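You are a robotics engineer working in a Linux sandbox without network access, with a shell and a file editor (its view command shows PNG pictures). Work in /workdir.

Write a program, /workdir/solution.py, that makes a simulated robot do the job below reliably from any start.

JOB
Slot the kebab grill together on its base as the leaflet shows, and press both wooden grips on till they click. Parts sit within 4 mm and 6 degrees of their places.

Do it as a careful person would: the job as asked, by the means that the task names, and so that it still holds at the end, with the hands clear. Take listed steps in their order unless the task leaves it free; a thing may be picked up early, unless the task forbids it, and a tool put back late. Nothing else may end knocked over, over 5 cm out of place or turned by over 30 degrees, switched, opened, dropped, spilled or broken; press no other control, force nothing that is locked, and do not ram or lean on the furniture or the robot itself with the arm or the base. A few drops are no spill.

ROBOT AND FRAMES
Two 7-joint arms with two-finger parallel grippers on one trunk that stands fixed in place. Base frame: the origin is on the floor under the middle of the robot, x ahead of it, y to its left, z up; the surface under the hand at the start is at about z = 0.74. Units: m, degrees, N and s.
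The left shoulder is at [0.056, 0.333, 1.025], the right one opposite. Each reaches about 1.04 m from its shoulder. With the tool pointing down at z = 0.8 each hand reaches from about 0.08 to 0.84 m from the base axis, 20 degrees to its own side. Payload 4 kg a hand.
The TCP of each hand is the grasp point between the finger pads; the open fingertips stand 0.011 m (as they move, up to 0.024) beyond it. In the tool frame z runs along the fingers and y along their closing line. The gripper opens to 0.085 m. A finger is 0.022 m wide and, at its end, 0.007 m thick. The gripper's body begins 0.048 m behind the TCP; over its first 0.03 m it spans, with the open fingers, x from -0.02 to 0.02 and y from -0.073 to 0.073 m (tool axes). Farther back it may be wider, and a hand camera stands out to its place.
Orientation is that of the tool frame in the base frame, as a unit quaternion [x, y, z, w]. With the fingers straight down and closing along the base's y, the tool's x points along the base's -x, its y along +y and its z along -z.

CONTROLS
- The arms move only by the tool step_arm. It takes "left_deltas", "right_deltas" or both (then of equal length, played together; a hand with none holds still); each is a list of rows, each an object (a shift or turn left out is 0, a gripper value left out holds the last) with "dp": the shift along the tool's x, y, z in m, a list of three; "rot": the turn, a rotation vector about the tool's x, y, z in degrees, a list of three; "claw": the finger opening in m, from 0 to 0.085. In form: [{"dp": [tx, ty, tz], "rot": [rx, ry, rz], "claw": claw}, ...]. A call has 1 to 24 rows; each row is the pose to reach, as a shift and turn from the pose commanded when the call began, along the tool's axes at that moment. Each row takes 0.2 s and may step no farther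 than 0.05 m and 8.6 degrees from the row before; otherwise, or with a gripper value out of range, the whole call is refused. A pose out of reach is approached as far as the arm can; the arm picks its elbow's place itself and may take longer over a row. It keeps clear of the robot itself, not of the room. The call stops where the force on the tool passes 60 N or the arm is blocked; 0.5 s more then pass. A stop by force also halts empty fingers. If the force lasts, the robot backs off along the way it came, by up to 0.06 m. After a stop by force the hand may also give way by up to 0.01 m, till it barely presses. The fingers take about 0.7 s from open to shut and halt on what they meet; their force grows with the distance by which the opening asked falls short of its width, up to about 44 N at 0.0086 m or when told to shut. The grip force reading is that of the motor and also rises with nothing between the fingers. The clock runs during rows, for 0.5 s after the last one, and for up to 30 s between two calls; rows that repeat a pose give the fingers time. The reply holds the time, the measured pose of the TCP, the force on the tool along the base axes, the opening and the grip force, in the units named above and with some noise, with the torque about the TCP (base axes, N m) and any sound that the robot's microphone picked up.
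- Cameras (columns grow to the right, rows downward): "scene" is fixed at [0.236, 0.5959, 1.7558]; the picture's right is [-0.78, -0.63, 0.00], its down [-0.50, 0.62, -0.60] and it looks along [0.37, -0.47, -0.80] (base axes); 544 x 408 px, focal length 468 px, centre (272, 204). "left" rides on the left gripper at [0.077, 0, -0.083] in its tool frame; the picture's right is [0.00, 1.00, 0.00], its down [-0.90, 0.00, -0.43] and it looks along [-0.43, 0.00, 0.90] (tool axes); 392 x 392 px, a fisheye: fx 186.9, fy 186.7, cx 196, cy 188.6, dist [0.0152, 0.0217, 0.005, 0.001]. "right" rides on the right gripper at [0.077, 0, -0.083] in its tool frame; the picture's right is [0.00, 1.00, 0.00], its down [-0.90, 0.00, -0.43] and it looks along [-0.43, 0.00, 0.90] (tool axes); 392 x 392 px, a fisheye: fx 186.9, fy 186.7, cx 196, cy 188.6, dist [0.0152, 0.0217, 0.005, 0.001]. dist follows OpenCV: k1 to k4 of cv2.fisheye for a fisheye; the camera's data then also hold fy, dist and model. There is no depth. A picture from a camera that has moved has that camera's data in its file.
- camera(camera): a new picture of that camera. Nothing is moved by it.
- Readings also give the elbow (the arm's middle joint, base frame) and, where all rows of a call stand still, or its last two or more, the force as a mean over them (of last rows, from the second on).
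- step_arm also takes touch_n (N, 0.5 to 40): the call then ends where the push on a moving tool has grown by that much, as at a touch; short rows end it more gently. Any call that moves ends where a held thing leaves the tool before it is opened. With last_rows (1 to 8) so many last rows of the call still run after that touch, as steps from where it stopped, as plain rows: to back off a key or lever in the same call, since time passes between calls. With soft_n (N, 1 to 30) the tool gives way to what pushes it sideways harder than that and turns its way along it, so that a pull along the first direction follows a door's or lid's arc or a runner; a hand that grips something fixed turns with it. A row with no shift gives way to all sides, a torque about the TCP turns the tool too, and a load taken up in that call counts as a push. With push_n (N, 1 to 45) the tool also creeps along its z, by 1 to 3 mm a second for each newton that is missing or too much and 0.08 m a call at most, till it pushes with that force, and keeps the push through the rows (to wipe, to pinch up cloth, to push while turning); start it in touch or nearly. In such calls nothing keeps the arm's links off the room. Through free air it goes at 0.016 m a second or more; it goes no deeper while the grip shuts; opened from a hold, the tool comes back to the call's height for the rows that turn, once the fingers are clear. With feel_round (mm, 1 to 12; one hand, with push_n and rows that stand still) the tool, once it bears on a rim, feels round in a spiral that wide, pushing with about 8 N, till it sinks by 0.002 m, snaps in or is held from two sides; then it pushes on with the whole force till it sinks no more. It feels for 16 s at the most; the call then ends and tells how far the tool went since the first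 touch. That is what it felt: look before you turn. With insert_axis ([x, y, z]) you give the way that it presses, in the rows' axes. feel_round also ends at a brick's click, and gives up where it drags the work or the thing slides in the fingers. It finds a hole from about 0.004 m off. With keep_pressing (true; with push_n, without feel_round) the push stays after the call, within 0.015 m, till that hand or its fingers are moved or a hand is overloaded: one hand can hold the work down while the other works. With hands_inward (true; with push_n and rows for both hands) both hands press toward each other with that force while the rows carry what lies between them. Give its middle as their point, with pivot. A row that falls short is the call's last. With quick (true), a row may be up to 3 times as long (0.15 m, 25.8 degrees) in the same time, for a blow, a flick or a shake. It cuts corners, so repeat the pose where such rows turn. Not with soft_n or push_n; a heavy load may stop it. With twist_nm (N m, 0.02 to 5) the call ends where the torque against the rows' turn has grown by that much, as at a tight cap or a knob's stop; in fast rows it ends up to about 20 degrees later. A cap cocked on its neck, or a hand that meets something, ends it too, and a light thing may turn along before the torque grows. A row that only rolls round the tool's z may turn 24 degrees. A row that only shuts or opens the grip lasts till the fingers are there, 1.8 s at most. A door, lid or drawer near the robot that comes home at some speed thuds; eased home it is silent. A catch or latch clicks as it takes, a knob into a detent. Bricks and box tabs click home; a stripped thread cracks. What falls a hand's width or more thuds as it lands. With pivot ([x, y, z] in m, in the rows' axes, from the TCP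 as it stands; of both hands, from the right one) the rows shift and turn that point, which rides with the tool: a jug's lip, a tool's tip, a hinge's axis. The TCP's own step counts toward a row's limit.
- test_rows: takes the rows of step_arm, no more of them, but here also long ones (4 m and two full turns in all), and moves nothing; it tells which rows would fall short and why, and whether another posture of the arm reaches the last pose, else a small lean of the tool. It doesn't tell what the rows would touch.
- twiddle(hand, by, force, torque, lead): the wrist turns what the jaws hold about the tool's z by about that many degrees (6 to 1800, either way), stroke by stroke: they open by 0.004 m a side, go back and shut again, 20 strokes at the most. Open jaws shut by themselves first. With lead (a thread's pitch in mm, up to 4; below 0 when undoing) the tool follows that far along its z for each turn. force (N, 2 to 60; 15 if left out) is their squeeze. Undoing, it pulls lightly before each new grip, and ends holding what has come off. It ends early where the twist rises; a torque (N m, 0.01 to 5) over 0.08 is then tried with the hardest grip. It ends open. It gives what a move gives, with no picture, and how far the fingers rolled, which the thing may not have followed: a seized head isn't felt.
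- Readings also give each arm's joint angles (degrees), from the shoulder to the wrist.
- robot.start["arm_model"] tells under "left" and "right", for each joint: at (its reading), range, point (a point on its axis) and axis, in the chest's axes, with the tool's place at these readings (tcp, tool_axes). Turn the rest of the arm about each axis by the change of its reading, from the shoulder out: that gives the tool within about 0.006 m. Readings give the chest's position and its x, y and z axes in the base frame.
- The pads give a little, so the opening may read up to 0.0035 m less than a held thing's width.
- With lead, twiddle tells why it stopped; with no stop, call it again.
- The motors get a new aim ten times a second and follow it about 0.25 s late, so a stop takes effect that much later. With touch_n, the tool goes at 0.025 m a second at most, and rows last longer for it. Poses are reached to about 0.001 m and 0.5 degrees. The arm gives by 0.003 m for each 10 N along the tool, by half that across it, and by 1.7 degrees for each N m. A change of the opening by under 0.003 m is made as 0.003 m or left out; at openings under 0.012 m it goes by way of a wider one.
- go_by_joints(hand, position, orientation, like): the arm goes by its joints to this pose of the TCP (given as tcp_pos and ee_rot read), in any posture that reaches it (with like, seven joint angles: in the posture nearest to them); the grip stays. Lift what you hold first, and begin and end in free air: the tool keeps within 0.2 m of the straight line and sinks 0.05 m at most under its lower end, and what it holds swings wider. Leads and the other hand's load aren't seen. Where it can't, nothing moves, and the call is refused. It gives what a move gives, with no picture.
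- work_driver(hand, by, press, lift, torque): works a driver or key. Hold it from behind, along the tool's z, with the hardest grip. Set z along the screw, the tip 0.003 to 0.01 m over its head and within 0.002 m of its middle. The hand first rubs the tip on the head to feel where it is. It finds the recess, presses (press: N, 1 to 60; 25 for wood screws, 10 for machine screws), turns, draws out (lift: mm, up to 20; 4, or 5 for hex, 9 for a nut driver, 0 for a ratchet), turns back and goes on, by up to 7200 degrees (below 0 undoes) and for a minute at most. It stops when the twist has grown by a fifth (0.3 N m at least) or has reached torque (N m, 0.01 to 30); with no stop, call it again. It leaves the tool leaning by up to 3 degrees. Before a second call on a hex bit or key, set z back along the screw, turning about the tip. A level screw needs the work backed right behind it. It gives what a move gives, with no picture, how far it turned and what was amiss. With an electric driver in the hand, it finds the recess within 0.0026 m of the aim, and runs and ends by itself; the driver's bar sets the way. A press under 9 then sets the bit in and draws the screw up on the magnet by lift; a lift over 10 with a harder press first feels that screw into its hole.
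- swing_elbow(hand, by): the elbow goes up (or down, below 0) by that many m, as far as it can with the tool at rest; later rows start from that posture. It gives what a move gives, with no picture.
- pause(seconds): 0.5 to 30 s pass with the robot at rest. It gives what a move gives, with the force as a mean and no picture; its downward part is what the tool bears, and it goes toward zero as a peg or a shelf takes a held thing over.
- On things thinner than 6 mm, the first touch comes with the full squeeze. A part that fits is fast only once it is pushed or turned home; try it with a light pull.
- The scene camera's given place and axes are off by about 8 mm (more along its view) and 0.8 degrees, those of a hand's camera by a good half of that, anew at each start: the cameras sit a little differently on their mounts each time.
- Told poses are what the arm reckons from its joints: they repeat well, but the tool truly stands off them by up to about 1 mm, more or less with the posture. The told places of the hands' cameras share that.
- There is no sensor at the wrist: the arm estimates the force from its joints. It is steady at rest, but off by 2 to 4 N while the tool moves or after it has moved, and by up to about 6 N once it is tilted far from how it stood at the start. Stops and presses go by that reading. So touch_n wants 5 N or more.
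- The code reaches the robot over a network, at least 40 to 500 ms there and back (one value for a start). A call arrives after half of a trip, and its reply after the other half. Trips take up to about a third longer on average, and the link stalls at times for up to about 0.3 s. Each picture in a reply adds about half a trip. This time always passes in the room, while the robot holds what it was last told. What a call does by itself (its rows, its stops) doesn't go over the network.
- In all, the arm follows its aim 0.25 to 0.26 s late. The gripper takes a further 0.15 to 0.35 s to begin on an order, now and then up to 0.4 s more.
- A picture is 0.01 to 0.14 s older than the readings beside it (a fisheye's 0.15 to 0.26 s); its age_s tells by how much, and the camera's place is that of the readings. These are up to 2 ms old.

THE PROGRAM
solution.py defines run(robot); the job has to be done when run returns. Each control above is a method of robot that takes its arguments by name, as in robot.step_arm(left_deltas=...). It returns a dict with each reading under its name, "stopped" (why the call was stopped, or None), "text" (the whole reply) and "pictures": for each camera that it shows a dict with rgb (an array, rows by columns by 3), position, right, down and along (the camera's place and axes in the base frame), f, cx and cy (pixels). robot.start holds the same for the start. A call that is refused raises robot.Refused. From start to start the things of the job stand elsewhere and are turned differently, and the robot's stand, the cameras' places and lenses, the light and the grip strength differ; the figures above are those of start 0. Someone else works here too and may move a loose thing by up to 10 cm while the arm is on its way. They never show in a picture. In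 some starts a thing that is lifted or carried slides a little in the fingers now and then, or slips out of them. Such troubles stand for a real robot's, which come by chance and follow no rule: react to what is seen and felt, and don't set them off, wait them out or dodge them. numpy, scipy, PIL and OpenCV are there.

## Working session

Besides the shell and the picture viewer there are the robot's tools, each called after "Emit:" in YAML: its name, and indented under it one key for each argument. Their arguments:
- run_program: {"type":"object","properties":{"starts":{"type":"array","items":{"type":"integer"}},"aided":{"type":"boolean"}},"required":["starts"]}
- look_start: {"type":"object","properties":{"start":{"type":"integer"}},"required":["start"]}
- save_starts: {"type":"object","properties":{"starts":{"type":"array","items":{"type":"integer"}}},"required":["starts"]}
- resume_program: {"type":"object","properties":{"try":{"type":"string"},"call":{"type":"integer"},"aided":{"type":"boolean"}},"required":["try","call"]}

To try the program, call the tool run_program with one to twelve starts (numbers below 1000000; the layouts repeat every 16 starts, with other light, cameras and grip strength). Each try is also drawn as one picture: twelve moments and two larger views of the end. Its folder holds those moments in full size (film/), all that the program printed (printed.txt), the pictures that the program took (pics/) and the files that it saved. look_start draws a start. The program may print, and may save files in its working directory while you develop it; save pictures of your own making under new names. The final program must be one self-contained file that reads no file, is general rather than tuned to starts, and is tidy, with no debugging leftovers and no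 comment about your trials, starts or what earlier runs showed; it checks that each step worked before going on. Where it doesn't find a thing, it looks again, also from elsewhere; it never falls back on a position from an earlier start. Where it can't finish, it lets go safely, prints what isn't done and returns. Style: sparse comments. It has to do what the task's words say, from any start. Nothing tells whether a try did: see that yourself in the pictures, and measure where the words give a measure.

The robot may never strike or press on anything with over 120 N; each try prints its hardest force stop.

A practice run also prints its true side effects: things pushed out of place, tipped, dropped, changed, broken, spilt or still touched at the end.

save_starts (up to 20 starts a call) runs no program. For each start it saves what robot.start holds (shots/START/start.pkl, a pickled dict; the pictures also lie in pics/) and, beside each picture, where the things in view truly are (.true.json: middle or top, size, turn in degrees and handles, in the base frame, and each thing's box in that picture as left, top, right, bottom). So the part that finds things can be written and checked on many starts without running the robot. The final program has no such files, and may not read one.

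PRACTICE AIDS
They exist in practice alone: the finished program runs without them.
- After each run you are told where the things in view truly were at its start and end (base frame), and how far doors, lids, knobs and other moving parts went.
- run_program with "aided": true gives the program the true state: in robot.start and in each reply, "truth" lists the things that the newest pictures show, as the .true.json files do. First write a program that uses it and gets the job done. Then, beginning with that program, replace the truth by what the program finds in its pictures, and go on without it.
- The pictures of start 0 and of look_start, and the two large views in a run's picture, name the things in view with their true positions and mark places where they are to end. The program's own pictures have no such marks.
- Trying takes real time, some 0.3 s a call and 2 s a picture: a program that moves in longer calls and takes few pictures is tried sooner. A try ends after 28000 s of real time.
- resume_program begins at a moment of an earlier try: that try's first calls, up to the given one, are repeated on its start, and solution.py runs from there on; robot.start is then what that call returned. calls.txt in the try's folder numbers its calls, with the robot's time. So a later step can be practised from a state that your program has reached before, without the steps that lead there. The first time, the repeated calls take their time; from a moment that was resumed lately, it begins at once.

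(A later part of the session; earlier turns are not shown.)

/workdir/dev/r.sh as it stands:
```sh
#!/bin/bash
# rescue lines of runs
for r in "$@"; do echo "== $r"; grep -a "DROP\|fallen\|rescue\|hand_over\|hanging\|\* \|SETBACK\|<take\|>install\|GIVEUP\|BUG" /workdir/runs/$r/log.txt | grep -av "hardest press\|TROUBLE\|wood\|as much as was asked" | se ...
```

```bash
cd /workdir; W=200 dev/r.sh 051_start112 051_start115 051_start118 051_start120 051_start127 | grep -v "<take none\|<take left base\|>install"
```

```text
== 051_start112
 386.8 <take left end [0.745 0.339 0.827] y90 w3 lean0 c2.1 gap 0.0028 force 28.3 span 0.710 [ -0. 63. 1. 30. -1. 87. -89.]
 392.8 * left [0.6607 0.2329 1.0656] F [0.7 0.1 0.1] gap 0.0178 ['heard: thud'] [ 8. 46. -6. 35. 4. 100. -37.]
 396.3 DROP end plate [0.6609 0.2331 1.0652]
 396.3 SETBACK Trouble('dropped on purpose') END, [0.658, 0.135, 0.774], -41.0, 88)
 519.9 fallen end plate ('end [0.658 0.134 0.775] y44', '0.87', True, 'err [-0.2 -1. 1.5] t88/87')
 519.9 >rescue left end [0.658 0.134 0.775] y44 w3 lean3 c3.2
 579.1 <take left end [0.657 0.134 0.775] y44 w3 lean4 c3.2 gap 0.0028 force 27.1 span 0.562 [ 21. 48. 1. 82. 0. 46. -64.]
 579.1 >hand_over left end [0.657 0.134 0.775] y44 w3 lean4 c3.2 right end [ 0.48 -0.1 1.005] y-30 w3 lean0 c0.0
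 606.4 hanging #29 slid [-1.4 0.6 2.3] [-0.7 -2.7 0.1] 0.83 err [0.3 1.3 0.8] t1/1
 618.2 <hand_over right end [ 0.48 -0.101 1.006] y-33 w3 lean1 c0.0 cpu 1
 649.5 hanging #31 slid [0.1 0.4 0.6] [-0. -0.4 -0.1] 0.90 err [-0.2 -2.2 1. ] t0/1
 735.0 <take left end [0.678 0.338 0.827] y90 w3 lean40 c2.0 gap 0.0032 force 28.0 span 0.648 [ 24. 58. 16. 58. 26. 77. -114.]
 738.9 * SHORT left from [0.6772 0.3302 0.8858] to [0.6764 0.3301 0.9108] [ 0.03 0.64 -0.77] at [0.6746 0.3301 0.9355] [ 0.02 0.65 -0.76] off 0.4 5 [ 25. 54. 16. 55. 26. 82. -111.] [ 18. 56. 0. 56. 39
 865.1 <take left side[0.618 0.339 0.792] y90 w3 lean0 c0.0 gap 0.0028 force 28.0 span 0.567 [ 0. 47. 2. 80. -2. 53. -88.]
 870.1 * left [0.6181 0.2564 0.9949] F [ 0.8 -0.5 0.4] gap 0.0178 ['heard: thud'] [ 5. 37. -5. 63. 3. 79. -68.]
 873.5 DROP side plate [0.6181 0.2562 0.9941]
 873.5 SETBACK Trouble('dropped on purpose') END, [0.501, 0.032, 0.827], -3.0, 0)
 998.4 fallen side plate ('side[0.62 0.266 0.779] y-80', '0.94', True, 'err [-1.4 -1.3 1.7] t90/88')
 998.4 >rescue left side[0.62 0.266 0.779] y-80 w79 lean12 c6.9
1059.7 <take left side[0.621 0.265 0.778] y-80 w79 lean11 c6.9 gap 0.0788 force 30.9 span 0.634 [ 9. 60. -0. 62. -4. 69. 73.]
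1059.7 >hand_over left side[0.621 0.265 0.778] y-80 w79 lean95 c6.9 right side[0.48 0.05 1.052] y120 w3 lean45 c0.0
1065.9 * left [0.6261 0.2209 0.8721] F [2.1 0.8 0.2] gap 0.0711 [' 14 (left hand): the held thing left the tool'] [ 8. 53. -1. 56. -3. 82. 71.]
1065.9 SETBACK Trouble('the part slipped out of the fingers') END, [0.501, 0.032, 0.827], -3.0, 0)
1192.7 fallen side plate ('side[0.608 0.231 0.78 ] y-81', '0.92', True, 'err [-0.9 -1.7 1.4] t117/118')
1192.7 >rescue left side[0.608 0.231 0.78 ] y-81 w80 lean29 c7.9
1253.8 <take left side[0.608 0.231 0.78 ] y-81 w80 lean29 c7.9 gap 0.0794 force 32.0 span 0.479 [ 38. 48. 17. 101. 36. 20. 16.]
1253.8 >hand_over left side[0.608 0.231 0.78 ] y-81 w80 lean87 c7.9 right side[ 0.48 -0.1 0.97] y90 w3 lean0 c0.0
1263.5 * REFUSED go_by_joints left it found no way there; nothing moved [0.6189 0.1893 1.1741] [28. 23. 3. 60. 22. 80. 50.] [ 0.49 -0.048 1.173] [ 9. 31. 0. 101. -94. 86. 42.]
1284.9 hanging #67 slid [0.5 0.9 5.6] [ -0. -76. -0.3] 0.91 err [-0.3 1.2 0.9] t0/1
1284.9 <hand_over left side[0.608 0.231 0.78 ] y-81 w80 lean30 c7.9 cpu 1
1284.9 >hand_over left side[0.608 0.231 0.78 ] y-81 w80 lean30 c7.9 right side[0.48 0.05 0.97] y0 w3 lean14 c0.7
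1311.4 hanging #69 slid [-1. 0.1 0.8] [ 1.1 -0.1 -0.3] 0.92 err [0.4 1.6 0.2] t0/1
1323.8 <hand_over right side[0.48 0.05 0.97] y0 w3 lean14 c0.7 cpu 1
1348.3 hanging #71 slid [0.8 0.7 0.6] [-0.3 0.5 -0.1] 0.95 err [-0.9 -1.3 1.4] t1/1
== 051_start115
 289.9 <take left end [0.747 0.29 0.828] y90 w3 lean30 c3.8 gap 0.0028 force 20.3 span 0.709 [-13. 67. -13. 31. -18. 87. 99.]
 295.0 * left [0.7247 0.1941 1.065 ] F [ 0.9 3. -0.3] gap 0.0179 ['heard: thud'] [ -1. 48. -9. 34. -15. 88. 63.]
 298.5 DROP end plate [0.7248 0.1936 1.065 ]
 298.5 SETBACK Trouble('dropped on purpose') END, [0.825, 0.354, 0.762], 173.0, 91)
 418.8 fallen end plate ('end [0.829 0.355 0.757] y-9', '0.79', True, 'err [ 4.4 1.2 -4.6] t91/90')
 418.8 >rescue left end [0.829 0.355 0.757] y-9 w3 lean18 c4.9
 477.2 <take left end [0.826 0.354 0.763] y-10 w3 lean16 c4.9 gap 0.0028 force 20.2 span 0.638 [-2. 58. -1. 60. -4. 45. 13.]
 477.2 >hand_over left end [0.826 0.354 0.763] y-10 w3 lean16 c4.9 right end [ 0.48 -0.1 1.005] y-150 w3 lean0 c0.0
 483.7 * REFUSED go_by_joints left it found no way there; nothing moved [0.781 0.3284 1.05 ] [-2. 51. -1. 29. -3. 84. 10.] [ 0.505 -0.052 1.051] [ 9. 45. 0. 106. -98. 85. -119.]
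 483.7 * REFUSED go_by_joints left it found no way there; nothing moved [0.781 0.3284 1.05 ] [-2. 51. -1. 29. -3. 84. 10.] [0.64 0.134 1.051] [ -3. 36. 0. 74. -51. 72. -66.]
 495.7 * left [ 0.5164 -0.0361 1.0519] F [ 1.3 1.5 -1.1] gap 0.0 ['heard: thud', 'stopped (left hand): the held thing left the tool'] [ 6. 42. -1. 98. -86. 81. -121.]
 495.7 SETBACK Trouble('the part slipped out of the fingers') END, [0.642, -0.059, 0.766], 180.0, 91)
 627.4 fallen end plate ('end [ 0.643 -0.06 0.768] y11', '0.98', True, 'err [ 1.3 -0.7 2. ] t91/91')
 627.4 >rescue left end [ 0.643 -0.06 0.768] y11 w3 lean5 c3.0
 683.9 <take left end [ 0.643 -0.059 0.768] y11 w3 lean4 c3.0 gap 0.0028 force 20.2 span 0.673 [ 33. 63. -0. 48. -2. 72. -43.]
 683.9 >hand_over left end [ 0.643 -0.059 0.768] y11 w3 lean4 c3.0 right end [ 0.48 -0.1 1.005] y-30 w3 lean0 c0.0
 710.7 hanging #35 slid [1.3 0.1 2.1] [-0.6 -3.1 0.2] 0.81 err [ 1.2 2.1 -0.4] t1/1
 722.6 <hand_over right end [ 0.479 -0.1 1.005] y-33 w3 lean1 c0.0 cpu 1
 751.2 hanging #37 slid [-1.9 0.9 1.5] [-0. 0.2 -0.3] 0.79 err [ 3. -0.6 0.8] t0/0
 834.6 <take left end [0.683 0.29 0.827] y90 w3 lean0 c0.0 gap 0.0028 force 20.0 span 0.648 [ 4. 51. 2. 57. -1. 72. -93.]
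 938.5 <take left side[0.619 0.289 0.792] y90 w3 lean35 c2.2 gap 0.0028 force 19.6 span 0.575 [-21. 54. -11. 78. -29. 60. 120.]
 946.1 DROP side plate [0.6181 0.2962 0.9943]
 946.1 SETBACK Trouble('dropped on purpose') END, [0.662, -0.143, 0.827], -90.0, 2)
1073.0 fallen side plate ('side[0.618 0.29 0.796] y90', '0.89', True, 'err [ 0.1 -0.2 3.8] t0/1')
1133.7 <take left side[0.619 0.29 0.795] y90 w3 lean35 c2.1 gap 0.0031 force 19.3 span 0.574 [-20. 54. -11. 78. -30. 60. 121.]
1158.3 hanging #63 slid [ 1.1 -0.1 -5.9] [-0.2 0.6 -0.1] 0.95 err [0.8 0.2 2. ] t1/1
1167.1 hanging #65 slid [ 0.7 -0. -0.2] [-0.1 0.1 -0. ] 0.96 err [1. 0.1 1.1] t1/0
== 051_start118
 370.8 <take left end [0.746 0.44 0.827] y90 w3 lean20 c2.7 gap 0.0029 force 36.4 span 0.703 [ 3. 63. 12. 35. 10. 82. -88.]
 375.2 * left [0.7269 0.367 1.0642] F [ 0. -0.6 0.8] gap 0.018 ['heard: thud'] [ 6. 54. 10. 20. 9. 102. -73.]
 378.4 DROP end plate [0.7269 0.3674 1.0646]
 378.4 SETBACK Trouble('dropped on purpose') END, [0.701, 0.38, 0.812], -6.0, 18)
 486.4 fallen end plate ('end [0.7 0.38 0.813] y84', '0.85', True, 'err [-0.6 0.2 1. ] t18/18')
 486.4 >rescue left end [0.7 0.38 0.813] y84 w3 lean48 c8.0
 551.2 <take left end [0.699 0.377 0.812] y85 w3 lean48 c8.0 gap 0.0029 force 37.0 span 0.591 [26. 58. 3. 74. 53. 64. 33.]
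 551.2 >hand_over left end [0.699 0.377 0.812] y85 w3 lean113 c8.0 right end [0.48 0.05 0.951] y30 w3 lean75 c0.0
 559.5 * REFUSED go_by_joints left it found no way there; nothing moved [0.6768 0.3018 1.1675] [25. 40. 2. 45. 48. 95. 68.] [0.418 0.001 1.167] [ 82. 28. 0. 118. 94. 95. 110.]
 563.2 * REFUSED go_by_joints left it found no way there; nothing moved [0.5406 0.1429 1.1674] [ 52. 14. -1. 102. 71. 71. 89.] [0.418 0.001 1.167] [ 82. 28. 0. 118. 94. 95. 110.]
 565.3 * REFUSED go_by_joints left it found no way there; nothing moved [0.4721 0.0641 1.1664] [ 70. 17. -2. 115. 87. 81. 98.] [0.418 0.001 1.167] [ 82. 28. 0. 118. 94. 95. 110.]
 578.3 hanging #31 slid [ 4.4 0.8 -4.5] [ -0.5 -55.6 0.3] 0.96 err [-0.7 -1. 0.6] t81/81
 578.3 <hand_over left end [0.699 0.377 0.812] y85 w3 lean60 c8.0 cpu 1
 578.3 >hand_over left end [0.699 0.377 0.812] y85 w3 lean60 c8.0 right end [0.48 0.05 0.961] y-106 w3 lean79 c0.0
 590.7 * REFUSED go_by_joints left it found no way there; nothing moved [0.417 0.0013 1.078 ] [ 81. 41. -2. 121. 92. 96. 95.] [0.482 0.133 1.078] [-15. 23. 0. 122. -83. 77. 51.]
 590.7 * REFUSED go_by_joints left it found no way there; nothing moved [0.417 0.0013 1.078 ] [ 81. 41. -2. 121. 92. 96. 95.] [0.45 0.068 1.078] [ 44. -4. 0. 133. -74. -16. 148.]
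 595.5 * REFUSED go_by_joints left it found no way there; nothing moved [0.4343 0.0357 1.077 ] [ 71. 15. -3. 132. 98. 65. 27.] [0.45 0.068 1.078] [ 44. -4. 0. 133. -74. -16. 148.]
 595.5 * REFUSED go_by_joints left it found no way there; nothing moved [0.4343 0.0357 1.077 ] [ 71. 15. -3. 132. 98. 65. 27.] [0.482 0.133 1.078] [-15. 23. 0. 122. -83. 77. 51.]
 625.6 hanging #33 slid [ 1.2 0.4 -0.9] [-0.2 6.5 -0. ] 0.86 err [-2.7 -0.8 1. ] t81/80
 640.4 <hand_over right end [0.486 0.049 0.96 ] y-99 w3 lean80 c0.0 cpu 1
 651.5 * REFUSED go_by_joints right it found no way there; nothing moved [0.428 0.057 1.1243] [ 81. 29. -0. 105. 84. 82. 125.] [ 0.625 -0.001 1.124] [ 30. 47. 0. 20. 0. 103. -30.]
 658.4 * REFUSED go_by_joints right it found no way there; nothing moved [0.5301 0.0269 1.1238] [55. 20. 1. 82. 42. 59. 50.] [ 0.625 -0.001 1.124] [ 30. 47. 0. 20. 0. 103. -30.]
 681.8 hanging #35 slid [-0. 0.4 1.3] [-0. 0.5 -0.2] 0.94 err [-1.1 -1.8 1.9] t1/1
 759.9 <take left end [0.679 0.44 0.827] y90 w3 lean2 c0.0 gap 0.0029 force 36.9 span 0.639 [-10. 49. 1. 60. -1. 69. -79.]
 763.2 * left [0.6773 0.4404 0.8869] F [ 3.1 -0.8 -2.5] gap 0.0029 ['stops so far: 1', ' 2 (left hand): the arm was blocked'] [-10. 49. 1. 60. -1. 69. -79.]
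 763.2 * SHORT left from [0.6775 0.4405 0.8864] to [0.6766 0.4404 0.9114] [ 0.04 0. -1. ] at [0.6773 0.4404 0.8869] [ 0.03 0. -1. ] off 0.3 5 [-10. 49. 1. 60. -1. 69. -79.] [-10. 48. 0. 58. -0. 72. -8
 764.9 * left [0.6768 0.4404 0.912 ] F [-1.3 -0.5 -4.2] gap 0.0029 ['stops so far: 1'] [-10. 48. 1. 57. -1. 73. -79.]
 770.0 * left [0.6224 0.228 1.0635] F [-0.6 0.6 -3.4] gap 0.0029 ['stops so far: 1'] [ 4. 38. -16. 50. 10. 93. -16.]
 772.0 * left [0.6238 0.2295 0.9252] F [-0.1 0.2 -3.3] gap 0.0029 ['stops so far: 1'] [ 2. 42. -15. 69. 11. 70. -17.]
 773.1 * right [ 0.2809 -0.5195 1.0796] F [ 1.3 -2.1 0.8] gap 0.0169 ['stops so far: 1'] [-30. -3. 10. 103. 1. 80. 10.]
 776.8 * right [0.5829 0.0691 1.0296] F [-0.7 -2.9 0.3] gap 0.0169 ['stops so far: 1'] [ 29. 43. -1. 50. -17. 78. -28.]
 778.1 * right [0.5836 0.0694 0.9704] F [ 0.1 -2.6 1.8] gap 0.0 ['stops so far: 1'] [ 28. 44. -2. 58. -18. 69. -24.]
 779.2 * right [0.5839 0.0679 0.9703] F [ 0.7 -3.2 1.9] gap 0.0 ['stops so far: 1'] [ 28. 44. -2. 58. -18. 69. -24.]
 780.4 * right [0.5834 0.0695 0.9702] F [-0.7 -2.1 0.9] gap 0.0 ['stops so far: 1'] [ 29. 44. -1. 58. -17. 68. -25.]
 781.5 * right [0.5833 0.0683 0.9691] F [-0.8 -1.5 0.7] gap 0.0 ['stops so far: 1'] [ 28. 44. -2. 58. -18. 69. -24.]
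 782.6 * left [0.6223 0.229 0.9261] F [-1.3 -0.5 -4.5] gap 0.0029 ['stops so far: 1'] [ 2. 42. -15. 69. 11. 70. -17.]
 783.7 * left [0.6235 0.2286 0.9241] F [ 0.3 -0.3 -3.5] gap 0.0029 ['stops so far: 1'] [ 2. 42. -15. 69. 11. 70. -18.]
 784.9 * left [0.6235 0.2295 0.9259] F [-0.6 0.3 -2.5] gap 0.0029 ['stops so far: 1'] [ 2. 42. -15. 69. 11. 70. -17.]
 786.0 * left [0.6223 0.2287 0.9256] F [-0.8 -0.1 -3.1] gap 0.0029 ['stops so far: 1'] [ 2. 42. -15. 69. 11. 70. -17.]
 789.9 * left [0.6249 0.23 0.9142] F [-1.3 0.9 0.7] gap 0.0029 ['stops so far: 1'] [ 2. 42. -15. 70. 11. 68. -18.]
 791.0 * left [0.6237 0.2304 0.9145] F [ 0.2 -1.7 -3. ] gap 0.0029 ['stops so far: 1'] [ 2. 42. -15. 71. 11. 67. -18.]
 792.1 * left [0.6244 0.2301 0.9142] F [-1.6 -1.3 -2.7] gap 0.0029 ['stops so far: 1'] [ 2. 42. -15. 70. 10. 68. -18.]
 793.2 * left [0.6245 0.2301 0.9144] F [-1.5 -1.3 -2.8] gap 0.0029 ['stops so far: 1'] [ 2. 42. -15. 70. 10. 68. -18.]
 794.4 * left [0.6243 0.2301 0.9129] F [-1.5 0.5 -3.8] gap 0.0029 ['stops so far: 1'] [ 2. 42. -15. 70. 11. 68. -18.]
 795.5 * left [0.6246 0.2302 0.9095] F [ 0.6 0.8 -3.7] gap 0.0029 ['stops so far: 1'] [ 2. 43. -15. 70. 11. 68. -18.]
 796.6 * left [0.6248 0.2301 0.9079] F [-0.7 -0.5 -4.2] gap 0.0029 ['stops so far: 1'] [ 2. 43. -15. 71. 11. 67. -18.]
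 797.7 * left [0.6248 0.2301 0.9061] F [-0.8 0. -3.1] gap 0.0029 ['stops so far: 1'] [ 2. 43. -15. 71. 11. 67. -18.]
 798.8 * left [0.625 0.2302 0.9033] F [-0.4 -0.6 -3. ] gap 0.0029 ['stops so far: 1'] [ 2. 43. -15. 71. 11. 67. -18.]
 800.0 * left [0.6249 0.2301 0.9023] F [-0.1 -0.4 -3.4] gap 0.0029 ['stops so far: 1'] [ 2. 43. -15. 71. 11. 66. -18.]
 801.1 * left [0.6249 0.2301 0.8993] F [-2.2 -0.8 -3.8] gap 0.0029 ['stops so far: 1'] [ 2. 43. -15. 71. 11. 66. -18.]
 802.2 * left [0.625 0.2301 0.8979] F [-2.3 -0.7 -3. ] gap 0.0029 ['stops so far: 1'] [ 2. 43. -15. 71. 11. 66. -18.]
 803.3 * left [0.6248 0.23 0.8962] F [-2.3 -0.7 -2.4] gap 0.0029 ['stops so far: 1'] [ 2. 44. -15. 72. 11. 66. -18.]
 804.5 * left [0.625 0.23 0.8944] F [-1.6 0.5 -2.6] gap 0.0029 ['stops so far: 1'] [ 2. 44. -15. 72. 11. 65. -18.]
 805.6 * left [0.6251 0.2299 0.8913] F [-1.4 -0.3 -2. ] gap 0.0029 ['stops so far: 1'] [ 2. 44. -15. 72. 11. 65. -18.]
 806.7 * left [0.6253 0.23 0.8891] F [ 0.5 -1.9 -2.9] gap 0.0029 ['stops so far: 1'] [ 2. 44. -15. 72. 11. 65. -18.]
 807.8 * left [0.6256 0.2298 0.8874] F [-0.1 -1.1 -2.6] gap 0.0029 ['stops so far: 1'] [ 2. 44. -15. 72. 11. 64. -18.]
 809.0 * left [0.626 0.23 0.8867] F [ 1.5 -1.5 0.7] gap 0.0029 ['stops so far: 1'] [ 2. 44. -14. 72. 11. 65. -18.]
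 813.4 * left [0.6254 0.2297 0.8866] F [ 0.1 -1. 0.7] gap 0.0169 ['stops so far: 1'] [ 2. 44. -14. 72. 11. 64. -18.]
 815.3 * left [0.6247 0.2291 0.9687] F [-1.3 -0.3 -0.9] gap 0.0169 ['stops so far: 1'] [ 2. 40. -15. 65. 10. 76. -16.]
 816.4 * left [0.6249 0.2302 0.9697] F [-1.4 -0.7 0. ] gap 0.0169 ['stops so far: 1'] [ 2. 40. -15. 64. 9. 76. -16.]
 817.5 * left [0.6259 0.2299 0.9697] F [-1.4 -1.1 0.1] gap 0.0169 ['stops so far: 1'] [ 2. 40. -15. 64. 10. 76. -16.]
 818.7 * left [0.6246 0.2291 0.9707] F [-1.2 0.5 -0.1] gap 0.0169 ['stops so far: 1'] [ 2. 40. -15. 64. 9. 76. -16.]
 822.4 * right [0.5827 0.0688 1.0306] F [-0.2 -2. -0.1] gap 0.0 ['stops so far: 1'] [ 29. 43. -1. 50. -17. 78. -28.]
 826.3 * right [ 0.2794 -0.5203 1.0801] F [ 1.4 -2.3 0.7] gap 0.0 ['stops so far: 1'] [-33. -3. 8. 103. 0. 80. 11.]
 827.5 * right [ 0.2801 -0.52 1.0801] F [ 1.3 -2. 1.2] gap 0.0 ['stops so far: 1'] [-33. -3. 8. 103. 0. 80. 11.]
 829.8 * left [0.625 0.2289 1.0302] F [-1.7 0.7 0.4] gap 0.0169 ['stops so far: 1'] [ 3. 38. -15. 56. 9. 86. -15.]
 833.7 * left [0.5079 0.4409 1.0302] F [ 0.7 0.5 -0.2] gap 0.0169 ['stops so far: 1'] [-14. 22. -0. 82. -0. 76. -76.]
 835.1 * left [0.5077 0.4412 0.9802] F [0.3 0.1 0.5] gap 0.0281 ['stops so far: 1'] [-14. 24. 0. 89. 0. 67. -76.]
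 836.2 * left [0.5078 0.4413 0.9802] F [0.3 0.2 0.5] gap 0.0281 ['stops so far: 1'] [-14. 24. 0. 89. 0. 67. -76.]
 837.3 * left [0.5074 0.4409 0.9794] F [-0.4 -0.8 -0.6] gap 0.0281 ['stops so far: 1'] [-14. 24. 0. 88. -0. 68. -76.]
 838.4 * left [0.5075 0.4409 0.9806] F [ 0.5 0. -0.7] gap 0.0281 ['stops so far: 1'] [-14. 24. 0. 88. -0. 68. -76.]
 840.9 * left [0.6177 0.438 0.9694] F [-0.7 -0.3 0.8] gap 0.0281 ['stops so far: 1'] [ -5. 37. 3. 68. 6. 73. -84.]
< truncated lines 138-388 >
....]
1393.3 * left [0.3938 0.0386 1.0296] F [-1.3 -0.3 -2.9] gap 0.0 ['stops so far: 1'] [ 56. 12. -1. 102. 27. 59. -79.]
1403.8 * left [0.5637 0.1596 1.0305] F [-0.8 0.6 0. ] gap 0.0 ['stops so far: 1'] [ 17. 32. -4. 66. 2. 82. 110.]
1404.9 * left [0.5637 0.1595 0.9991] F [-0.8 -1.7 -1.2] gap 0.0 ['stops so far: 1'] [ 18. 33. -2. 70. 1. 77. 110.]
1406.0 * left [0.5633 0.1594 1.0004] F [ 0. -0.8 -0.4] gap 0.0 ['stops so far: 1'] [ 17. 32. -2. 71. 1. 76. 111.]
1407.1 * left [0.5636 0.1593 0.9999] F [ 0.4 -0.4 0.9] gap 0.0 ['stops so far: 1'] [ 18. 33. -2. 70. 1. 77. 110.]
1408.2 * left [0.5643 0.1599 1.0007] F [0. 0.1 0. ] gap 0.0 ['stops so far: 1'] [ 18. 32. -2. 71. 1. 77. 111.]
1409.7 * left [0.5642 0.1596 1.03 ] F [-0.7 0.6 -0.4] gap 0.0 ['stops so far: 1'] [ 18. 32. -2. 66. 2. 82. 111.]
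1415.6 * left [0.28 0.52 1.0797] F [ 0.3 -0.8 1.1] gap 0.0 ['stops so far: 1'] [-29. -3. 12. 103. 0. 80. 10.]
1416.7 * left [0.2801 0.5197 1.0807] F [ 0.2 -0.6 0.1] gap 0.0 ['stops so far: 1'] [-29. -3. 12. 103. 0. 80. 10.]
1417.8 * right [ 0.2793 -0.5199 1.08 ] F [-0.4 -2. 0.4] gap 0.0 ['stops so far: 1'] [-31. -3. 9. 103. 1. 79. 10.]
1420.4 * right [ 0.5037 -0.2898 1.0797] F [ 0.7 -2.2 1.2] gap 0.0 ['stops so far: 1'] [ 4. 5. -2. 99. 3. 57. -8.]
1421.5 * right [ 0.5038 -0.2909 1.0799] F [ 0. -3.6 0.6] gap 0.0 ['stops so far: 1'] [ 4. 5. -2. 99. 3. 57. -8.]
1423.0 * right [ 0.5038 -0.2909 1.0799] F [-0.1 -3.4 0.5] gap 0.0 ['stops so far: 1'] [ 4. 5. -2. 99. 3. 57. -8.]
1429.4 * right [ 0.4435 -0.2404 1.0296] F [ 1.6 -2.3 0.6] gap 0.0 ['stops so far: 1'] [ 18. 14. 3. 93. 4. 75. -117.]
1430.5 * right [ 0.4438 -0.2407 1.0003] F [-1.5 -1.9 0.4] gap 0.0 ['stops so far: 1'] [ 19. 16. 3. 97. 4. 70. -118.]
1431.7 * right [ 0.4437 -0.2407 1.0006] F [-0.2 -2.2 1.3] gap 0.0 ['stops so far: 1'] [ 18. 16. 3. 97. 4. 70. -117.]
1432.8 * right [ 0.4436 -0.2408 0.9994] F [ 0.1 -2.2 2.2] gap 0.0 ['stops so far: 1'] [ 18. 16. 3. 97. 4. 69. -117.]
1433.9 * right [ 0.4437 -0.2407 0.9994] F [ 0.2 -2. 1.7] gap 0.0 ['stops so far: 1'] [ 19. 16. 3. 97. 4. 70. -118.]
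1435.3 * right [ 0.4442 -0.24 1.0311] F [ 0.4 -1.8 0.7] gap 0.0 ['stops so far: 1'] [ 19. 14. 3. 93. 4. 75. -117.]
1438.5 * right [ 0.3936 -0.0806 1.03 ] F [ 1.3 -2.5 1.3] gap 0.0 ['stops so far: 1'] [ 52. 8. -1. 107. 27. 56. -76.]
1439.6 * right [ 0.3935 -0.0809 0.9996] F [ 2.3 -2.6 3.1] gap 0.0 ['stops so far: 1'] [ 52. 10. -1. 111. 29. 51. -80.]
1440.7 * right [ 0.3943 -0.0799 1. ] F [ 1.8 -2.8 2.2] gap 0.0 ['stops so far: 1'] [ 52. 10. -1. 111. 29. 51. -80.]
1441.9 * right [ 0.3925 -0.0807 0.9999] F [ 2.1 -2.1 2.5] gap 0.0 ['stops so far: 1'] [ 52. 10. -1. 111. 29. 51. -80.]
1443.0 * right [ 0.3943 -0.0801 0.9998] F [ 1.3 -2.7 1.3] gap 0.0 ['stops so far: 1'] [ 52. 10. -1. 111. 29. 51. -80.]
1444.4 * right [ 0.3941 -0.0802 1.0309] F [ 1.7 -2.2 0.9] gap 0.0 ['stops so far: 1'] [ 52. 8. -1. 107. 27. 57. -76.]
1454.9 * right [ 0.5636 -0.2009 1.0298] F [ 0.8 -0.6 0.3] gap 0.0 ['stops so far: 1'] [ 13. 30. -2. 69. 1. 81. 115.]
1456.0 * right [ 0.5631 -0.1999 1.0002] F [ 2.1 -2.6 0.5] gap 0.0 ['stops so far: 1'] [ 13. 31. -3. 73. 1. 76. 115.]
1457.2 * right [ 0.5643 -0.2003 1.0004] F [ 1.3 -2.3 1.2] gap 0.0 ['stops so far: 1'] [ 13. 31. -3. 74. 1. 76. 115.]
1458.3 * right [ 0.5636 -0.2007 0.9998] F [ 1.5 -1.1 0.3] gap 0.0 ['stops so far: 1'] [ 13. 31. -2. 73. 1. 76. 115.]
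1459.4 * right [ 0.5634 -0.2006 0.9998] F [ 1.2 -2.4 0.3] gap 0.0 ['stops so far: 1'] [ 13. 31. -3. 73. 2. 76. 115.]
1460.8 * right [ 0.5636 -0.2 1.0302] F [ 0. -1.6 1. ] gap 0.0 ['stops so far: 1'] [ 13. 30. -3. 69. 2. 81. 115.]
1467.0 * right [ 0.2794 -0.5198 1.0801] F [ 2.5 -2.1 1.6] gap 0.0 ['stops so far: 1'] [-30. -3. 11. 103. 0. 80. 11.]
1468.1 * right [ 0.2806 -0.5203 1.0802] F [ 0.5 -1.6 1.5] gap 0.0 ['stops so far: 1'] [-29. -3. 11. 103. 1. 80. 10.]
1468.1 fallen side plate ('side[0.604 0.312 0.74 ] y4', '0.98', True, 'err [-1.3 1.5 -0.6] t90/87')
1468.1 >rescue left side[0.604 0.312 0.74 ] y4 w80 lean3 c16.3
1499.2 * left [0.2801 0.5197 1.0807] F [ 0.3 -0.3 -0.3] gap 0.0 ['stops so far: 1'] [-29. -3. 12. 103. 0. 80. 10.]
1502.6 * left [0.5955 0.423 1.0302] F [-0.4 0.8 0.9] gap 0.0 ['stops so far: 1'] [-10. 34. 0. 63. -0. 84. 6.]
1504.0 * left [0.5958 0.4223 0.9798] F [-0.2 -0.8 -0.5] gap 0.0853 ['stops so far: 1'] [-10. 35. 0. 70. -0. 75. 6.]
1505.1 * left [0.5955 0.422 0.9803] F [ 0.1 1.3 -1. ] gap 0.0853 ['stops so far: 1'] [-10. 34. 0. 71. 0. 75. 6.]
1506.2 * left [0.5955 0.4219 0.9793] F [-1. 0.2 0.2] gap 0.0853 ['stops so far: 1'] [-10. 35. 0. 70. -0. 75. 6.]
1507.3 * left [0.5966 0.4225 0.9807] F [-2.1 -0.9 -1.6] gap 0.0853 ['stops so far: 1'] [-10. 35. 0. 70. -0. 75. 6.]
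1510.4 * left [0.5117 0.3031 0.9693] F [ 0.5 1. -0.1] gap 0.0853 ['stops so far: 1'] [ 3. 25. -2. 90. 2. 67. -8.]
1512.3 * left [0.5115 0.3036 0.7883] F [-0.2 -1.4 0.4] gap 0.0853 ['stops so far: 1'] [ 3. 40. -1. 103. 2. 39. -9.]
1513.8 * left [0.5087 0.3023 0.7891] F [-0.1 0.3 -1.1] gap 0.0853 ['stops so far: 1'] [ 4. 39. -0. 105. 2. 36. -10.]
1518.4 * left [0.51 0.2996 0.7587] F [-0.1 -0.2 -0.2] gap 0.0724 ['stops so far: 1', ' 1 (left hand): the held thing left the tool'] [ 4. 42. -1. 106. 2. 32. -10.]
1518.4 SETBACK Trouble('the part slipped out of the fingers') END, [0.625, 0.001, 0.827], -90.0, 2)
1521.0 * left [0.5101 0.3002 1.0302] F [-2. 0.4 0.7] gap 0.0709 ['stops so far: 1'] [ 4. 20. -1. 84. 1. 75. -8.]
1523.9 * left [0.2804 0.5203 1.0802] F [ 0.3 -1.8 -1.3] gap 0.0709 ['stops so far: 1'] [-32. -3. 8. 103. 0. 80. 11.]
1525.0 * left [0.2798 0.5193 1.0791] F [-2.7 -0.8 -0.9] gap 0.0709 ['stops so far: 1'] [-32. -3. 8. 103. 0. 80. 10.]
1525.0 GIVEUP
== 051_start120
 179.8 <take left end [0.647 0.391 0.827] y90 w3 lean0 c0.0 gap 0.0029 force 36.0 span 0.615 [ -6. 46. 0. 67. 0. 67. -84.]
 185.1 * left [0.6568 0.3024 1.0652] F [-0.1 2. -0.1] gap 0.018 ['heard: thud'] [ -0. 43. -9. 39. 6. 98. -37.]
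 188.1 DROP end plate [0.6568 0.3024 1.065 ]
 188.1 SETBACK Trouble('dropped on purpose') END, [0.707, 0.267, 0.76], -98.0, 84)
 300.7 fallen end plate ('end [0.707 0.268 0.761] y-142', '0.90', True, 'err [0.2 0.7 1.3] t84/84')
 300.7 >rescue left end [0.707 0.268 0.761] y-142 w3 lean9 c2.4
 348.7 <take left end [0.707 0.268 0.762] y-142 w3 lean8 c2.4 gap 0.0033 force 35.2 span 0.602 [ -0. 54. -3. 71. -8. 56. -36.]
 348.7 >hand_over left end [0.707 0.268 0.762] y-142 w3 lean8 c2.4 right end [ 0.48 -0.1 1.005] y150 w3 lean0 c0.0
 355.3 * REFUSED go_by_joints left it found no way there; nothing moved [0.6539 0.2717 1.0491] [ 1. 42. -1. 44. -7. 94. -41.] [ 0.458 -0.056 1.048] [ 12. 54. 0. 80. -77. 103. 46.]
 373.7 hanging #20 slid [2. 0.1 2.2] [-0.3 -0. -0.1] 0.81 err [ 0.4 2.1 -0.2] t0/0
 384.0 <hand_over right end [ 0.479 -0.096 1.005] y150 w3 lean0 c0.0 cpu 1
 411.9 hanging #22 slid [1.3 0.1 3. ] [-0.1 0.4 -0.1] 0.68 err [-1.5 0.7 4.6] t0/0
 485.0 <take left end [0.582 0.391 0.827] y90 w3 lean0 c0.0 gap 0.0029 force 35.7 span 0.554 [ -6. 38. 2. 83. -1. 59. -82.]
 488.5 * left [0.5834 0.3902 1.0471] F [ 0.4 1.5 -0.7] gap 0.0 [' 6 (left hand): the held thing left the tool'] [ -5. 30. 3. 65. -2. 84. -82.]
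 488.5 SETBACK Trouble('the part slipped out of the fingers') END, [0.45, 0.135, 0.827], -8.0, 2)
 592.7 fallen end plate ('end [0.581 0.388 0.827] y90', '0.72', False, 'err [0.8 2.4 0.1] t2/2')
 651.1 <take left end [0.58 0.387 0.827] y90 w3 lean1 c0.0 gap 0.0029 force 35.3 span 0.542 [ -5. 36. 1. 86. -1. 56. -83.]
 745.3 <take left side[0.454 0.391 0.792] y90 w3 lean1 c0.0 gap 0.0029 force 35.7 span 0.415 [ -8. 32. 1. 113. 0. 36. -82.]
 750.3 * left [0.5082 0.3 0.996 ] F [1.1 1. 0.3] gap 0.018 ['heard: thud'] [ -3. 23. -10. 88. 4. 70. -55.]
 753.2 DROP side plate [0.5081 0.3001 0.9958]
 753.2 SETBACK Trouble('dropped on purpose') END, [0.453, 0.135, 0.827], -8.0, 0)
 864.4 fallen side plate ('side[0.367 0.363 0.742] y89', '0.96', True, 'err [-0.4 1.6 0.9] t90/92')
 864.4 >rescue left side[0.367 0.363 0.742] y89 w80 lean2 c8.1
 921.0 <take left side[0.367 0.361 0.742] y89 w80 lean1 c8.1 gap 0.0801 force 34.1 span 0.312 [-15. 35. -0. 132. -1. 11. 107.]
 921.0 >hand_over left side[0.367 0.361 0.742] y89 w80 lean74 c8.1 right side[ 0.48 -0.1 1.052] y90 w3 lean45 c0.0
 949.6 hanging #58 slid [0.1 0.2 0.8] [ 2. 72.2 1.4] 0.96 err [-0.8 1.7 0.9] t43/43
 949.6 <hand_over left side[0.367 0.361 0.742] y89 w80 lean4 c8.1 cpu 1
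 949.6 >hand_over left side[0.367 0.361 0.742] y89 w80 lean4 c8.1 right side[ 0.48 -0.1 1.052] y150 w3 lean24 c1.1
 965.5 * left [ 0.4594 -0.0749 1.028 ] F [ 2.6 -1.5 0.4] gap 0.0713 ['heard: thud', ' 17 (left hand): the held thing left the tool'] [ -3. 58. -31. 82. -60. 78. 80.]
 965.5 SETBACK Trouble('the part slipped out of the fingers') END, [0.453, 0.135, 0.827], -8.0, 0)
1076.5 fallen side plate ('side[ 0.6 -0.265 0.764] y-16', '0.99', True, 'err [-0.6 0.3 -0.8] t66/66')
1076.5 fallen wire grid ('wire[ 0.677 -0.293 0.759] y15', '0.64', False, 'err [-1.4 1.6 0.3] t0/0')
1076.5 >rescue right side[ 0.6 -0.265 0.764] y-16 w80 lean24 c8.9
1132.4 <take right side[ 0.6 -0.264 0.766] y-16 w80 lean24 c8.9 gap 0.0801 force 33.0 span 0.541 [ 27. 52. 6. 86. 18. 57. -51.]
1132.4 >hand_over right side[ 0.6 -0.264 0.766] y-16 w80 lean85 c8.9 left side[0.48 0.05 0.97] y90 w3 lean0 c0.0
1144.8 * REFUSED go_by_joints right it found no way there; nothing moved [ 0.5318 -0.2406 1.1875] [ 39. 37. 46. 39. -2. 117. -16.] [ 0.477 -0.029 1.201] [ -1. 21. 0. 113. -95. 85. -136.]
1144.8 * REFUSED go_by_joints right it found no way there; nothing moved [ 0.5318 -0.2406 1.1875] [ 39. 37. 46. 39. -2. 117. -16.] [ 0.503 -0.13 1.195] [ 3. 15. 0. 73. -35. 86. -109.]
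1144.8 * REFUSED go_by_joints right it found no way there; nothing moved [ 0.5318 -0.2406 1.1875] [ 39. 37. 46. 39. -2. 117. -16.] [ 0.517 -0.183 1.191] [ 14. 23. 0. 51. -7. 104. -79.]
1144.8 * REFUSED go_by_joints right it found no way there; nothing moved [ 0.5318 -0.2406 1.1875] [ 39. 37. 46. 39. -2. 117. -16.] [ 0.503 -0.13 1.195] [ 3. 15. 0. 73. -35. 86. -109.]
1144.8 * REFUSED go_by_joints right it found no way there; nothing moved [ 0.5318 -0.2406 1.1875] [ 39. 37. 46. 39. -2. 117. -16.] [ 0.477 -0.029 1.201] [ -1. 21. 0. 113. -95. 85. -136.]
1144.8 * REFUSED go_by_joints right it found no way there; nothing moved [ 0.5318 -0.2406 1.1875] [ 39. 37. 46. 39. -2. 117. -16.] [ 0.503 -0.13 1.195] [ 3. 15. 0. 73. -35. 86. -109.]
1144.8 * REFUSED go_by_joints right it found no way there; nothing moved [ 0.5318 -0.2406 1.1875] [ 39. 37. 46. 39. -2. 117. -16.] [ 0.477 -0.029 1.201] [ -1. 21. 0. 113. -95. 85. -136.]
1168.0 SETBACK Trouble('the side plate hangs askew in the fingers') END, [0.453, 0.135, 0.827], -8.0, 0)
1177.5 * REFUSED go_by_joints right it found no way there; nothing moved [ 0.476 -0.0284 1.2005] [ 12. 20. 17. 114. -97. 91. -136.] [ 0.533 -0.241 1.201] [ 23. 36. 0. 31. 24. 124. -28.]
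1182.5 * REFUSED go_by_joints right it found no way there; nothing moved [ 0.5061 -0.1368 1.1997] [ 5. 16. 1. 68. -31. 89. -106.] [ 0.533 -0.241 1.201] [ 23. 36. 0. 31. 24. 124. -28.]
1185.5 * REFUSED go_by_joints right it found no way there; nothing moved [ 0.5217 -0.1934 1.2 ] [ 14. 27. -2. 43. -1. 111. -71.] [ 0.533 -0.241 1.201] [ 23. 36. 0. 31. 24. 124. -28.]
1206.9 GIVEUP
== 051_start127
 295.1 <take left end [0.699 0.34 0.828] y90 w3 lean40 c2.0 gap 0.0032 force 25.2 span 0.681 [-24. 64. -15. 44. -26. 85. 111.]
 298.9 * left [0.6984 0.3478 1.0663] F [ 2.5 -2.4 -0.8] gap 0.018 ['heard: thud'] [-22. 60. -17. 19. -27. 109. 95.]
 302.1 DROP end plate [0.6985 0.348 1.0651]
 302.1 SETBACK Trouble('dropped on purpose') END, [0.698, 0.345, 0.827], 0.0, 1)
 411.2 fallen end plate ('end [0.701 0.345 0.827] y90', '0.89', False, 'err [ 2.8 -0.5 0.2] t1/1')
 444.4 <take left end [0.634 0.34 0.827] y90 w3 lean0 c0.0 gap 0.0027 force 24.4 span 0.600 [ -0. 44. 2. 72. -1. 65. -88.]
 542.1 <take left end [0.699 0.345 0.827] y90 w3 lean40 c2.0 gap 0.0032 force 25.6 span 0.682 [ 22. 63. 17. 45. 24. 84. -107.]
 546.0 * left [0.7007 0.3379 1.1245] F [-0.4 1.3 -1.2] gap 0.0 ['heard: thud', ' 7 (left hand): the held thing left the tool'] [ 21. 54. 20. 21. 26. 106. -89.]
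 546.0 SETBACK Trouble('the part slipped out of the fingers') END, [0.708, 0.603, 0.818], 0.0, 169)
 547.5 * left [0.7007 0.3375 1.1242] F [-0.8 1. -1.1] gap 0.0 ['heard: thud'] [ 21. 54. 20. 21. 26. 106. -89.]
 658.1 fallen end plate ('end [0.633 0.58 0.739] y117', '0.81', True, 'err [ 4.4 5.1 -8.5] t95/94')
 658.1 >rescue left end [0.633 0.58 0.739] y117 w3 lean4 c2.4
 700.1 >rescue left end [0.629 0.577 0.753] y116 w3 lean6 c2.4
 753.4 <take left end [0.632 0.575 0.75 ] y116 w3 lean6 c2.4 gap 0.0027 force 25.0 span 0.627 [-21. 58. -1. 64. -1. 64. 84.]
 753.4 >hand_over left end [0.632 0.575 0.75 ] y116 w3 lean6 c2.4 right end [0.48 0.05 1.005] y0 w3 lean30 c1.5
 759.7 * REFUSED go_by_joints left it found no way there; nothing moved [0.6221 0.5242 1.0493] [-20. 48. -2. 32. -0. 105. 83.] [0.439 0.077 1.048] [ -8. 41. 0. 119. -82. 93. -110.]
 759.7 * REFUSED go_by_joints left it found no way there; nothing moved [0.6221 0.5242 1.0493] [-20. 48. -2. 32. -0. 105. 83.] [0.529 0.296 1.049] [-22. 33. 0. 80. -42. 92. -30.]
 786.0 hanging #46 slid [ 1.5 -0.7 2.9] [ 1.2 -0.1 0.6] 0.88 err [2.5 1. 0.1] t0/1
 796.6 <hand_over right end [0.482 0.053 1.005] y0 w3 lean30 c1.5 cpu 1
 830.5 hanging #48 slid [2.4 0.8 0.7] [ 0.1 -0.1 -0.3] 0.89 err [1. 0.3 1.6] t1/1
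 936.3 <take left side[0.506 0.34 0.792] y90 w3 lean0 c0.0 gap 0.0027 force 24.8 span 0.457 [ -0. 36. 2. 105. -2. 40. -86.]
 941.2 * left [0.5463 0.2603 0.9944] F [ 0.5 -1.1 -1.1] gap 0.018 ['heard: thud'] [ 4. 27. -7. 80. 3. 72. -63.]
 944.2 DROP side plate [0.547 0.2608 0.9943]
 944.2 SETBACK Trouble('dropped on purpose') END, [0.716, 0.048, 0.827], 171.0, 0)
1059.3 fallen side plate ('side[0.44 0.306 0.748] y82', '0.94', True, 'err [2.3 0. 0.4] t97/98')
1059.3 >rescue left side[0.44 0.306 0.748] y82 w80 lean17 c4.8
1118.7 <take left side[0.44 0.306 0.749] y82 w80 lean16 c4.8 gap 0.0801 force 25.3 span 0.364 [-19. 39. -8. 123. -32. 20. -38.]
1118.7 >hand_over left side[0.44 0.306 0.749] y82 w80 lean16 c4.8 right side[ 0.58 -0.1 1.042] y127 w3 lean39 c4.7
1142.9 hanging #66 slid [-6.9 -0.4 -3. ] [-0.2 66.1 0.7] 0.89 err [3.8 7.1 2.4] t50/50
1142.9 <hand_over left side[0.44 0.306 0.749] y82 w80 lean80 c4.8 cpu 1
1142.9 >hand_over left side[0.44 0.306 0.749] y82 w80 lean80 c4.8 right side[ 0.48 -0.1 0.97] y90 w3 lean40 c1.5
1170.8 hanging #68 slid [ 0.6 -0.1 -6.1] [ 0. -0.2 -0.2] 0.93 err [2.2 0.8 0.4] t0/0
1181.6 <hand_over right side[ 0.48 -0.106 0.969] y90 w3 lean40 c1.5 cpu 1
1196.6 * REFUSED go_by_joints right it found no way there; nothing moved [ 0.48 -0.1069 1.0625] [ 1. 19. -2. 95. -42. 70. -77.] [0.592 0.002 1.061] [ 48. 28. 0. 81. 42. 55. 103.]
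1224.8 hanging #70 slid [ 0.8 0.3 -1.5] [-0.4 -2.4 -0.1] 0.81 err [2.5 0.7 3.1] t3/3
1231.9 hanging #72 slid [0.2 0.1 0.3] [-0. -0.3 0.1] 0.89 err [1.5 0.6 1.3] t0/0
```

```bash
cd /workdir && sed -i 's/hardest press\\|TROUBLE/hardest press\\|far: [0-9]*.\\]\\|REFUSED\\|TROUBLE/' dev/r.sh && cat src/b_shapes.py | sed -n 60,142p; grep -a "rescue\|hanging\|SETBACK\|<take" runs/051_start118/log.txt | sed -E 's/\[\(.grill.*//; s/  +/ /g' | tail -14 | cut -c1-170
```

```text
    def __init__(self, name, prisms, colour=(), tolerance=(), spots=(), solids=None, boxes=None, wires=()):
        self.name, self.colour, self.tolerance = name, np.array(colour), np.array(tolerance)
        self.spots = np.array(spots) * MM
        wires = np.pad(np.reshape(wires, (-1, 2, 3)) * MM, ((0, 0), (0, 2), (0, 0)))  # edges without faces
        self.edges = np.concatenate([p.edges for p in prisms] + [wires])
        self.solids = prisms if solids is None else solids
        self.boxes = [(p.corners.min(0), p.corners.max(0)) for p in boxes or self.solids or prisms]
        self.rim = np.concatenate([p.corners for p in boxes or prisms])
        self.lo, self.hi = self.rim.min(0), self.rim.max(0)
        self.middle, self.size = (self.lo + self.hi) / 2, norm(self.hi - self.lo)
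        self.hull = lattice(*(np.linspace(a, b, int((b - a) / 0.02) + 2) for a, b in zip(self.lo, self.hi)))

    def likeness(self, hue):
        return np.exp(-0.5 * (((hue - hues(self.colour)) / self.tolerance) ** 2).sum(-1))

    def distance(self, points):
        return np.min([norm(np.maximum(lo - points, points - hi).clip(0), axis=1) for lo, hi in self.boxes], 0)


WIRE = 3.5 * MM
BASE = Shape('base', [block(-149.7, 149.7, -89.4, 89.4, 6.5, 30)], (0.28, 0.3, 0.35), (0.6, 0.12, 0.12),
             lattice((-135, -60, 60, 135), (-30, 30), [20]), solids=[block(-149, 149, -89, 89, 6.5, 12)]
             + [block(-149.7, 149.7, y, y + 2.1, 6.5, 30) for y in (-89.4, 87.3)]
             + [block(x, x + 2.4, -89.4, 89.4, 6.5, 30) for x in (-149.7, 147.3)])
END = Shape('end plate', [Prism(mirrored([
    (36, 22), (42, 0), (86, 0), (86, 107), (79, 114), (71, 114), (67, 110), (67, 80), (63, 80), (63, 110),
    (59, 114), (45, 114), (36, 134), (25, 134), (25, 150)]), 1, -1.5, 1.5)], (0.24, 0.24, 0.27), (0.8, 0.14, 0.13),
    [*lattice((-76, 76), [0], (12, 55, 100)), *lattice((-45, 45), [0], (35, 102)), *lattice((-15, 15), [0], (65, 140))],
    boxes=[block(-x, x, -1.5, 1.5, 0, z) for x, z in ((86, 114), (40, 134), (25, 150))])
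END_EDGE = MM * np.insert(mirrored([(12, 22), (39, 11), (55, 0), (80, 0), (86, 22), (86, 50), (86, 78), (84, 109),
                                    (55, 114), (40, 126), (18, 150), (0, 87), (20, 87)]), 1, 0, 1)
SIDE = Shape('side plate', [Prism(mirrored([
    (109, 0), (112.8, 4), (112.8, 40), (117.2, 40), (117.2, 4), (121, 0), (133, 0), (140, 7), (140, 73),
    (133, 80)]), 1, -1.5, 1.5)], (0.58, 0.26, 0.23), (0.9, 0.36, 0.22),
    lattice((-129, -95, -35, 35, 95, 129), [0], (14, 45, 70)))
VENTS = MM * lattice(range(-90, 91, 30), [0], [29])
COAL = Shape('charcoal plate', [block(-111, 111, -60, 60, 0, 3)], (0.64, 0.64, 0.68), (0.5, 0.08, 0.07),
             lattice((-100, -72, -45, 45, 72, 100), (-50, -33, -14, 14, 33, 50), [3]),
             boxes=[block(-111, 111, -60, 60, 0, 3), block(-30, 30, -2, 2, 0, 42)])
GRID = Shape('wire grid', [Prism(circle(x, 32.5, 6.5), 1, -18, 18) for x in (-76.6, 76.6)], (0.46, 0.37, 0.35),
             (0.55, 0.15, 0.15), lattice((-77, 77), (-9, 9), [32.5]),
             boxes=[block(-80, 80, -108, 108, 0, 7)] + [block(x, x + 13, -25, 25, 0, 39) for x in (-83, 70)],
             wires=[lattice((-76, 76), [26.35 * k], [5.5]) for k in range(-4, 5)]
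             + [lattice([x], (-106, 106), [1.9]) for x in (-56.5, 56.5)])
GRIP = Shape('wooden grip', [Prism(mirrored([(11, 0), (11, 22), (9.8, 24.8), (7, 26)]), 0, -37.5, 37.5)],
             (0.45, 0.33, 0.3), (0.6, 0.18, 0.17), lattice((-28, -10, 10, 28), [0], [13]))
RACK = Shape('rack', [block(x, x + 30, -112, 112, 0, 12) for x in (-75, 45)]
             + [block(-45, 45, y, y + 20, 0, 12) for y in (-70, 50)]
             + [block(x, x + 30, y - 10, y + 10, 0, 39) for x in (-75, 45) for y in (-96, -32, 32, 96)], solids=[])

# Places in the frame of the base, in the leaflet's order.
PLACES = {END: [flat(x * MM, 0, 12 * MM, 90) for x in (-115, 115)],
          SIDE: [flat(0, y * MM, 52 * MM) for y in (-65, 65)],
          COAL: [flat(0, 0, 55 * MM)],
          GRID: [flat(0, 0, 128.3 * MM, 90)],
          GRIP: [flat(x * MM, 0, 147 * MM, 90) for x in (-115, 115)]}


def fingertip(gap):
    """How far the fingertips stand beyond the TCP at this opening."""
    return math.sqrt(0.057 ** 2 - (gap / 2 - 0.0051) ** 2) - 0.032


def hand_hulls(gap):
    """The gripper as convex pieces in the tool frame."""
    h, tip = gap / 2 / MM, fingertip(gap) / MM
    pieces = [lattice((-20, 20), (-35, 35), (-48, -70)), lattice((-38, 38), (-42, 42), (-72, -160)),
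              lattice((-46, 46), (-46, 46), (-160, -350))]
    for s in ([1, 1, 1], [1, -1, 1]):
        pieces.append(s * np.concatenate([lattice((-11, 11), (h, h + 8), [tip]),
                                          lattice((-13, 13), (h, h + 15), [tip - 45])]))
        pieces.append(s * np.concatenate([lattice((-20, 20), (h, h + 22), [tip - 42]),
                                          lattice((-20, 20), (5, 58 + 0.35 * h), (-60, -100))]))
    return [p * MM for p in pieces] + [lattice((40, 105), (-22, 22), (-75, -125)) * MM]


@functools.lru_cache(None)
def hand_points(gap):
    mix = np.linspace(0, 1, 7)[:, None, None, None]
    return [np.unique((p[:, None] * mix + p * (1 - mix)).reshape(-1, 3).round(4), axis=0) for p in hand_hulls(gap)]


1056.7 <take left side[0.609 0.292 0.758] y0 w3 lean66 c8.0 gap 0.0032 force 36.3 span 0.492 [46. 66. 4. 97. 60. 70. 99.]
1090.0 TROUBLE in hanging the side plate hangs askew in the fingers
1090.0 TROUBLE in rescue the side plate hangs askew in the fingers
1090.0 SETBACK Trouble('the side plate hangs askew in the fingers') 
1239.2 >rescue left side[0.602 0.31 0.741] y-176 w80 lean2 c15.3
1298.3 <take none 2 gap 0.0853
1298.3 >rescue left side[0.603 0.309 0.743] y-176 w80 lean1 c13.9
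1329.3 <take none 3 gap 0.0853
1329.3 >rescue left side[0.603 0.309 0.743] y-176 w80 lean1 c14.6
1354.5 TROUBLE in rescue the part slipped out of the fingers
1354.5 SETBACK Trouble('the part slipped out of the fingers') 
1468.1 >rescue left side[0.604 0.312 0.74 ] y4 w80 lean3 c16.3
1518.4 TROUBLE in rescue the part slipped out of the fingers
1518.4 SETBACK Trouble('the part slipped out of the fingers') 
```

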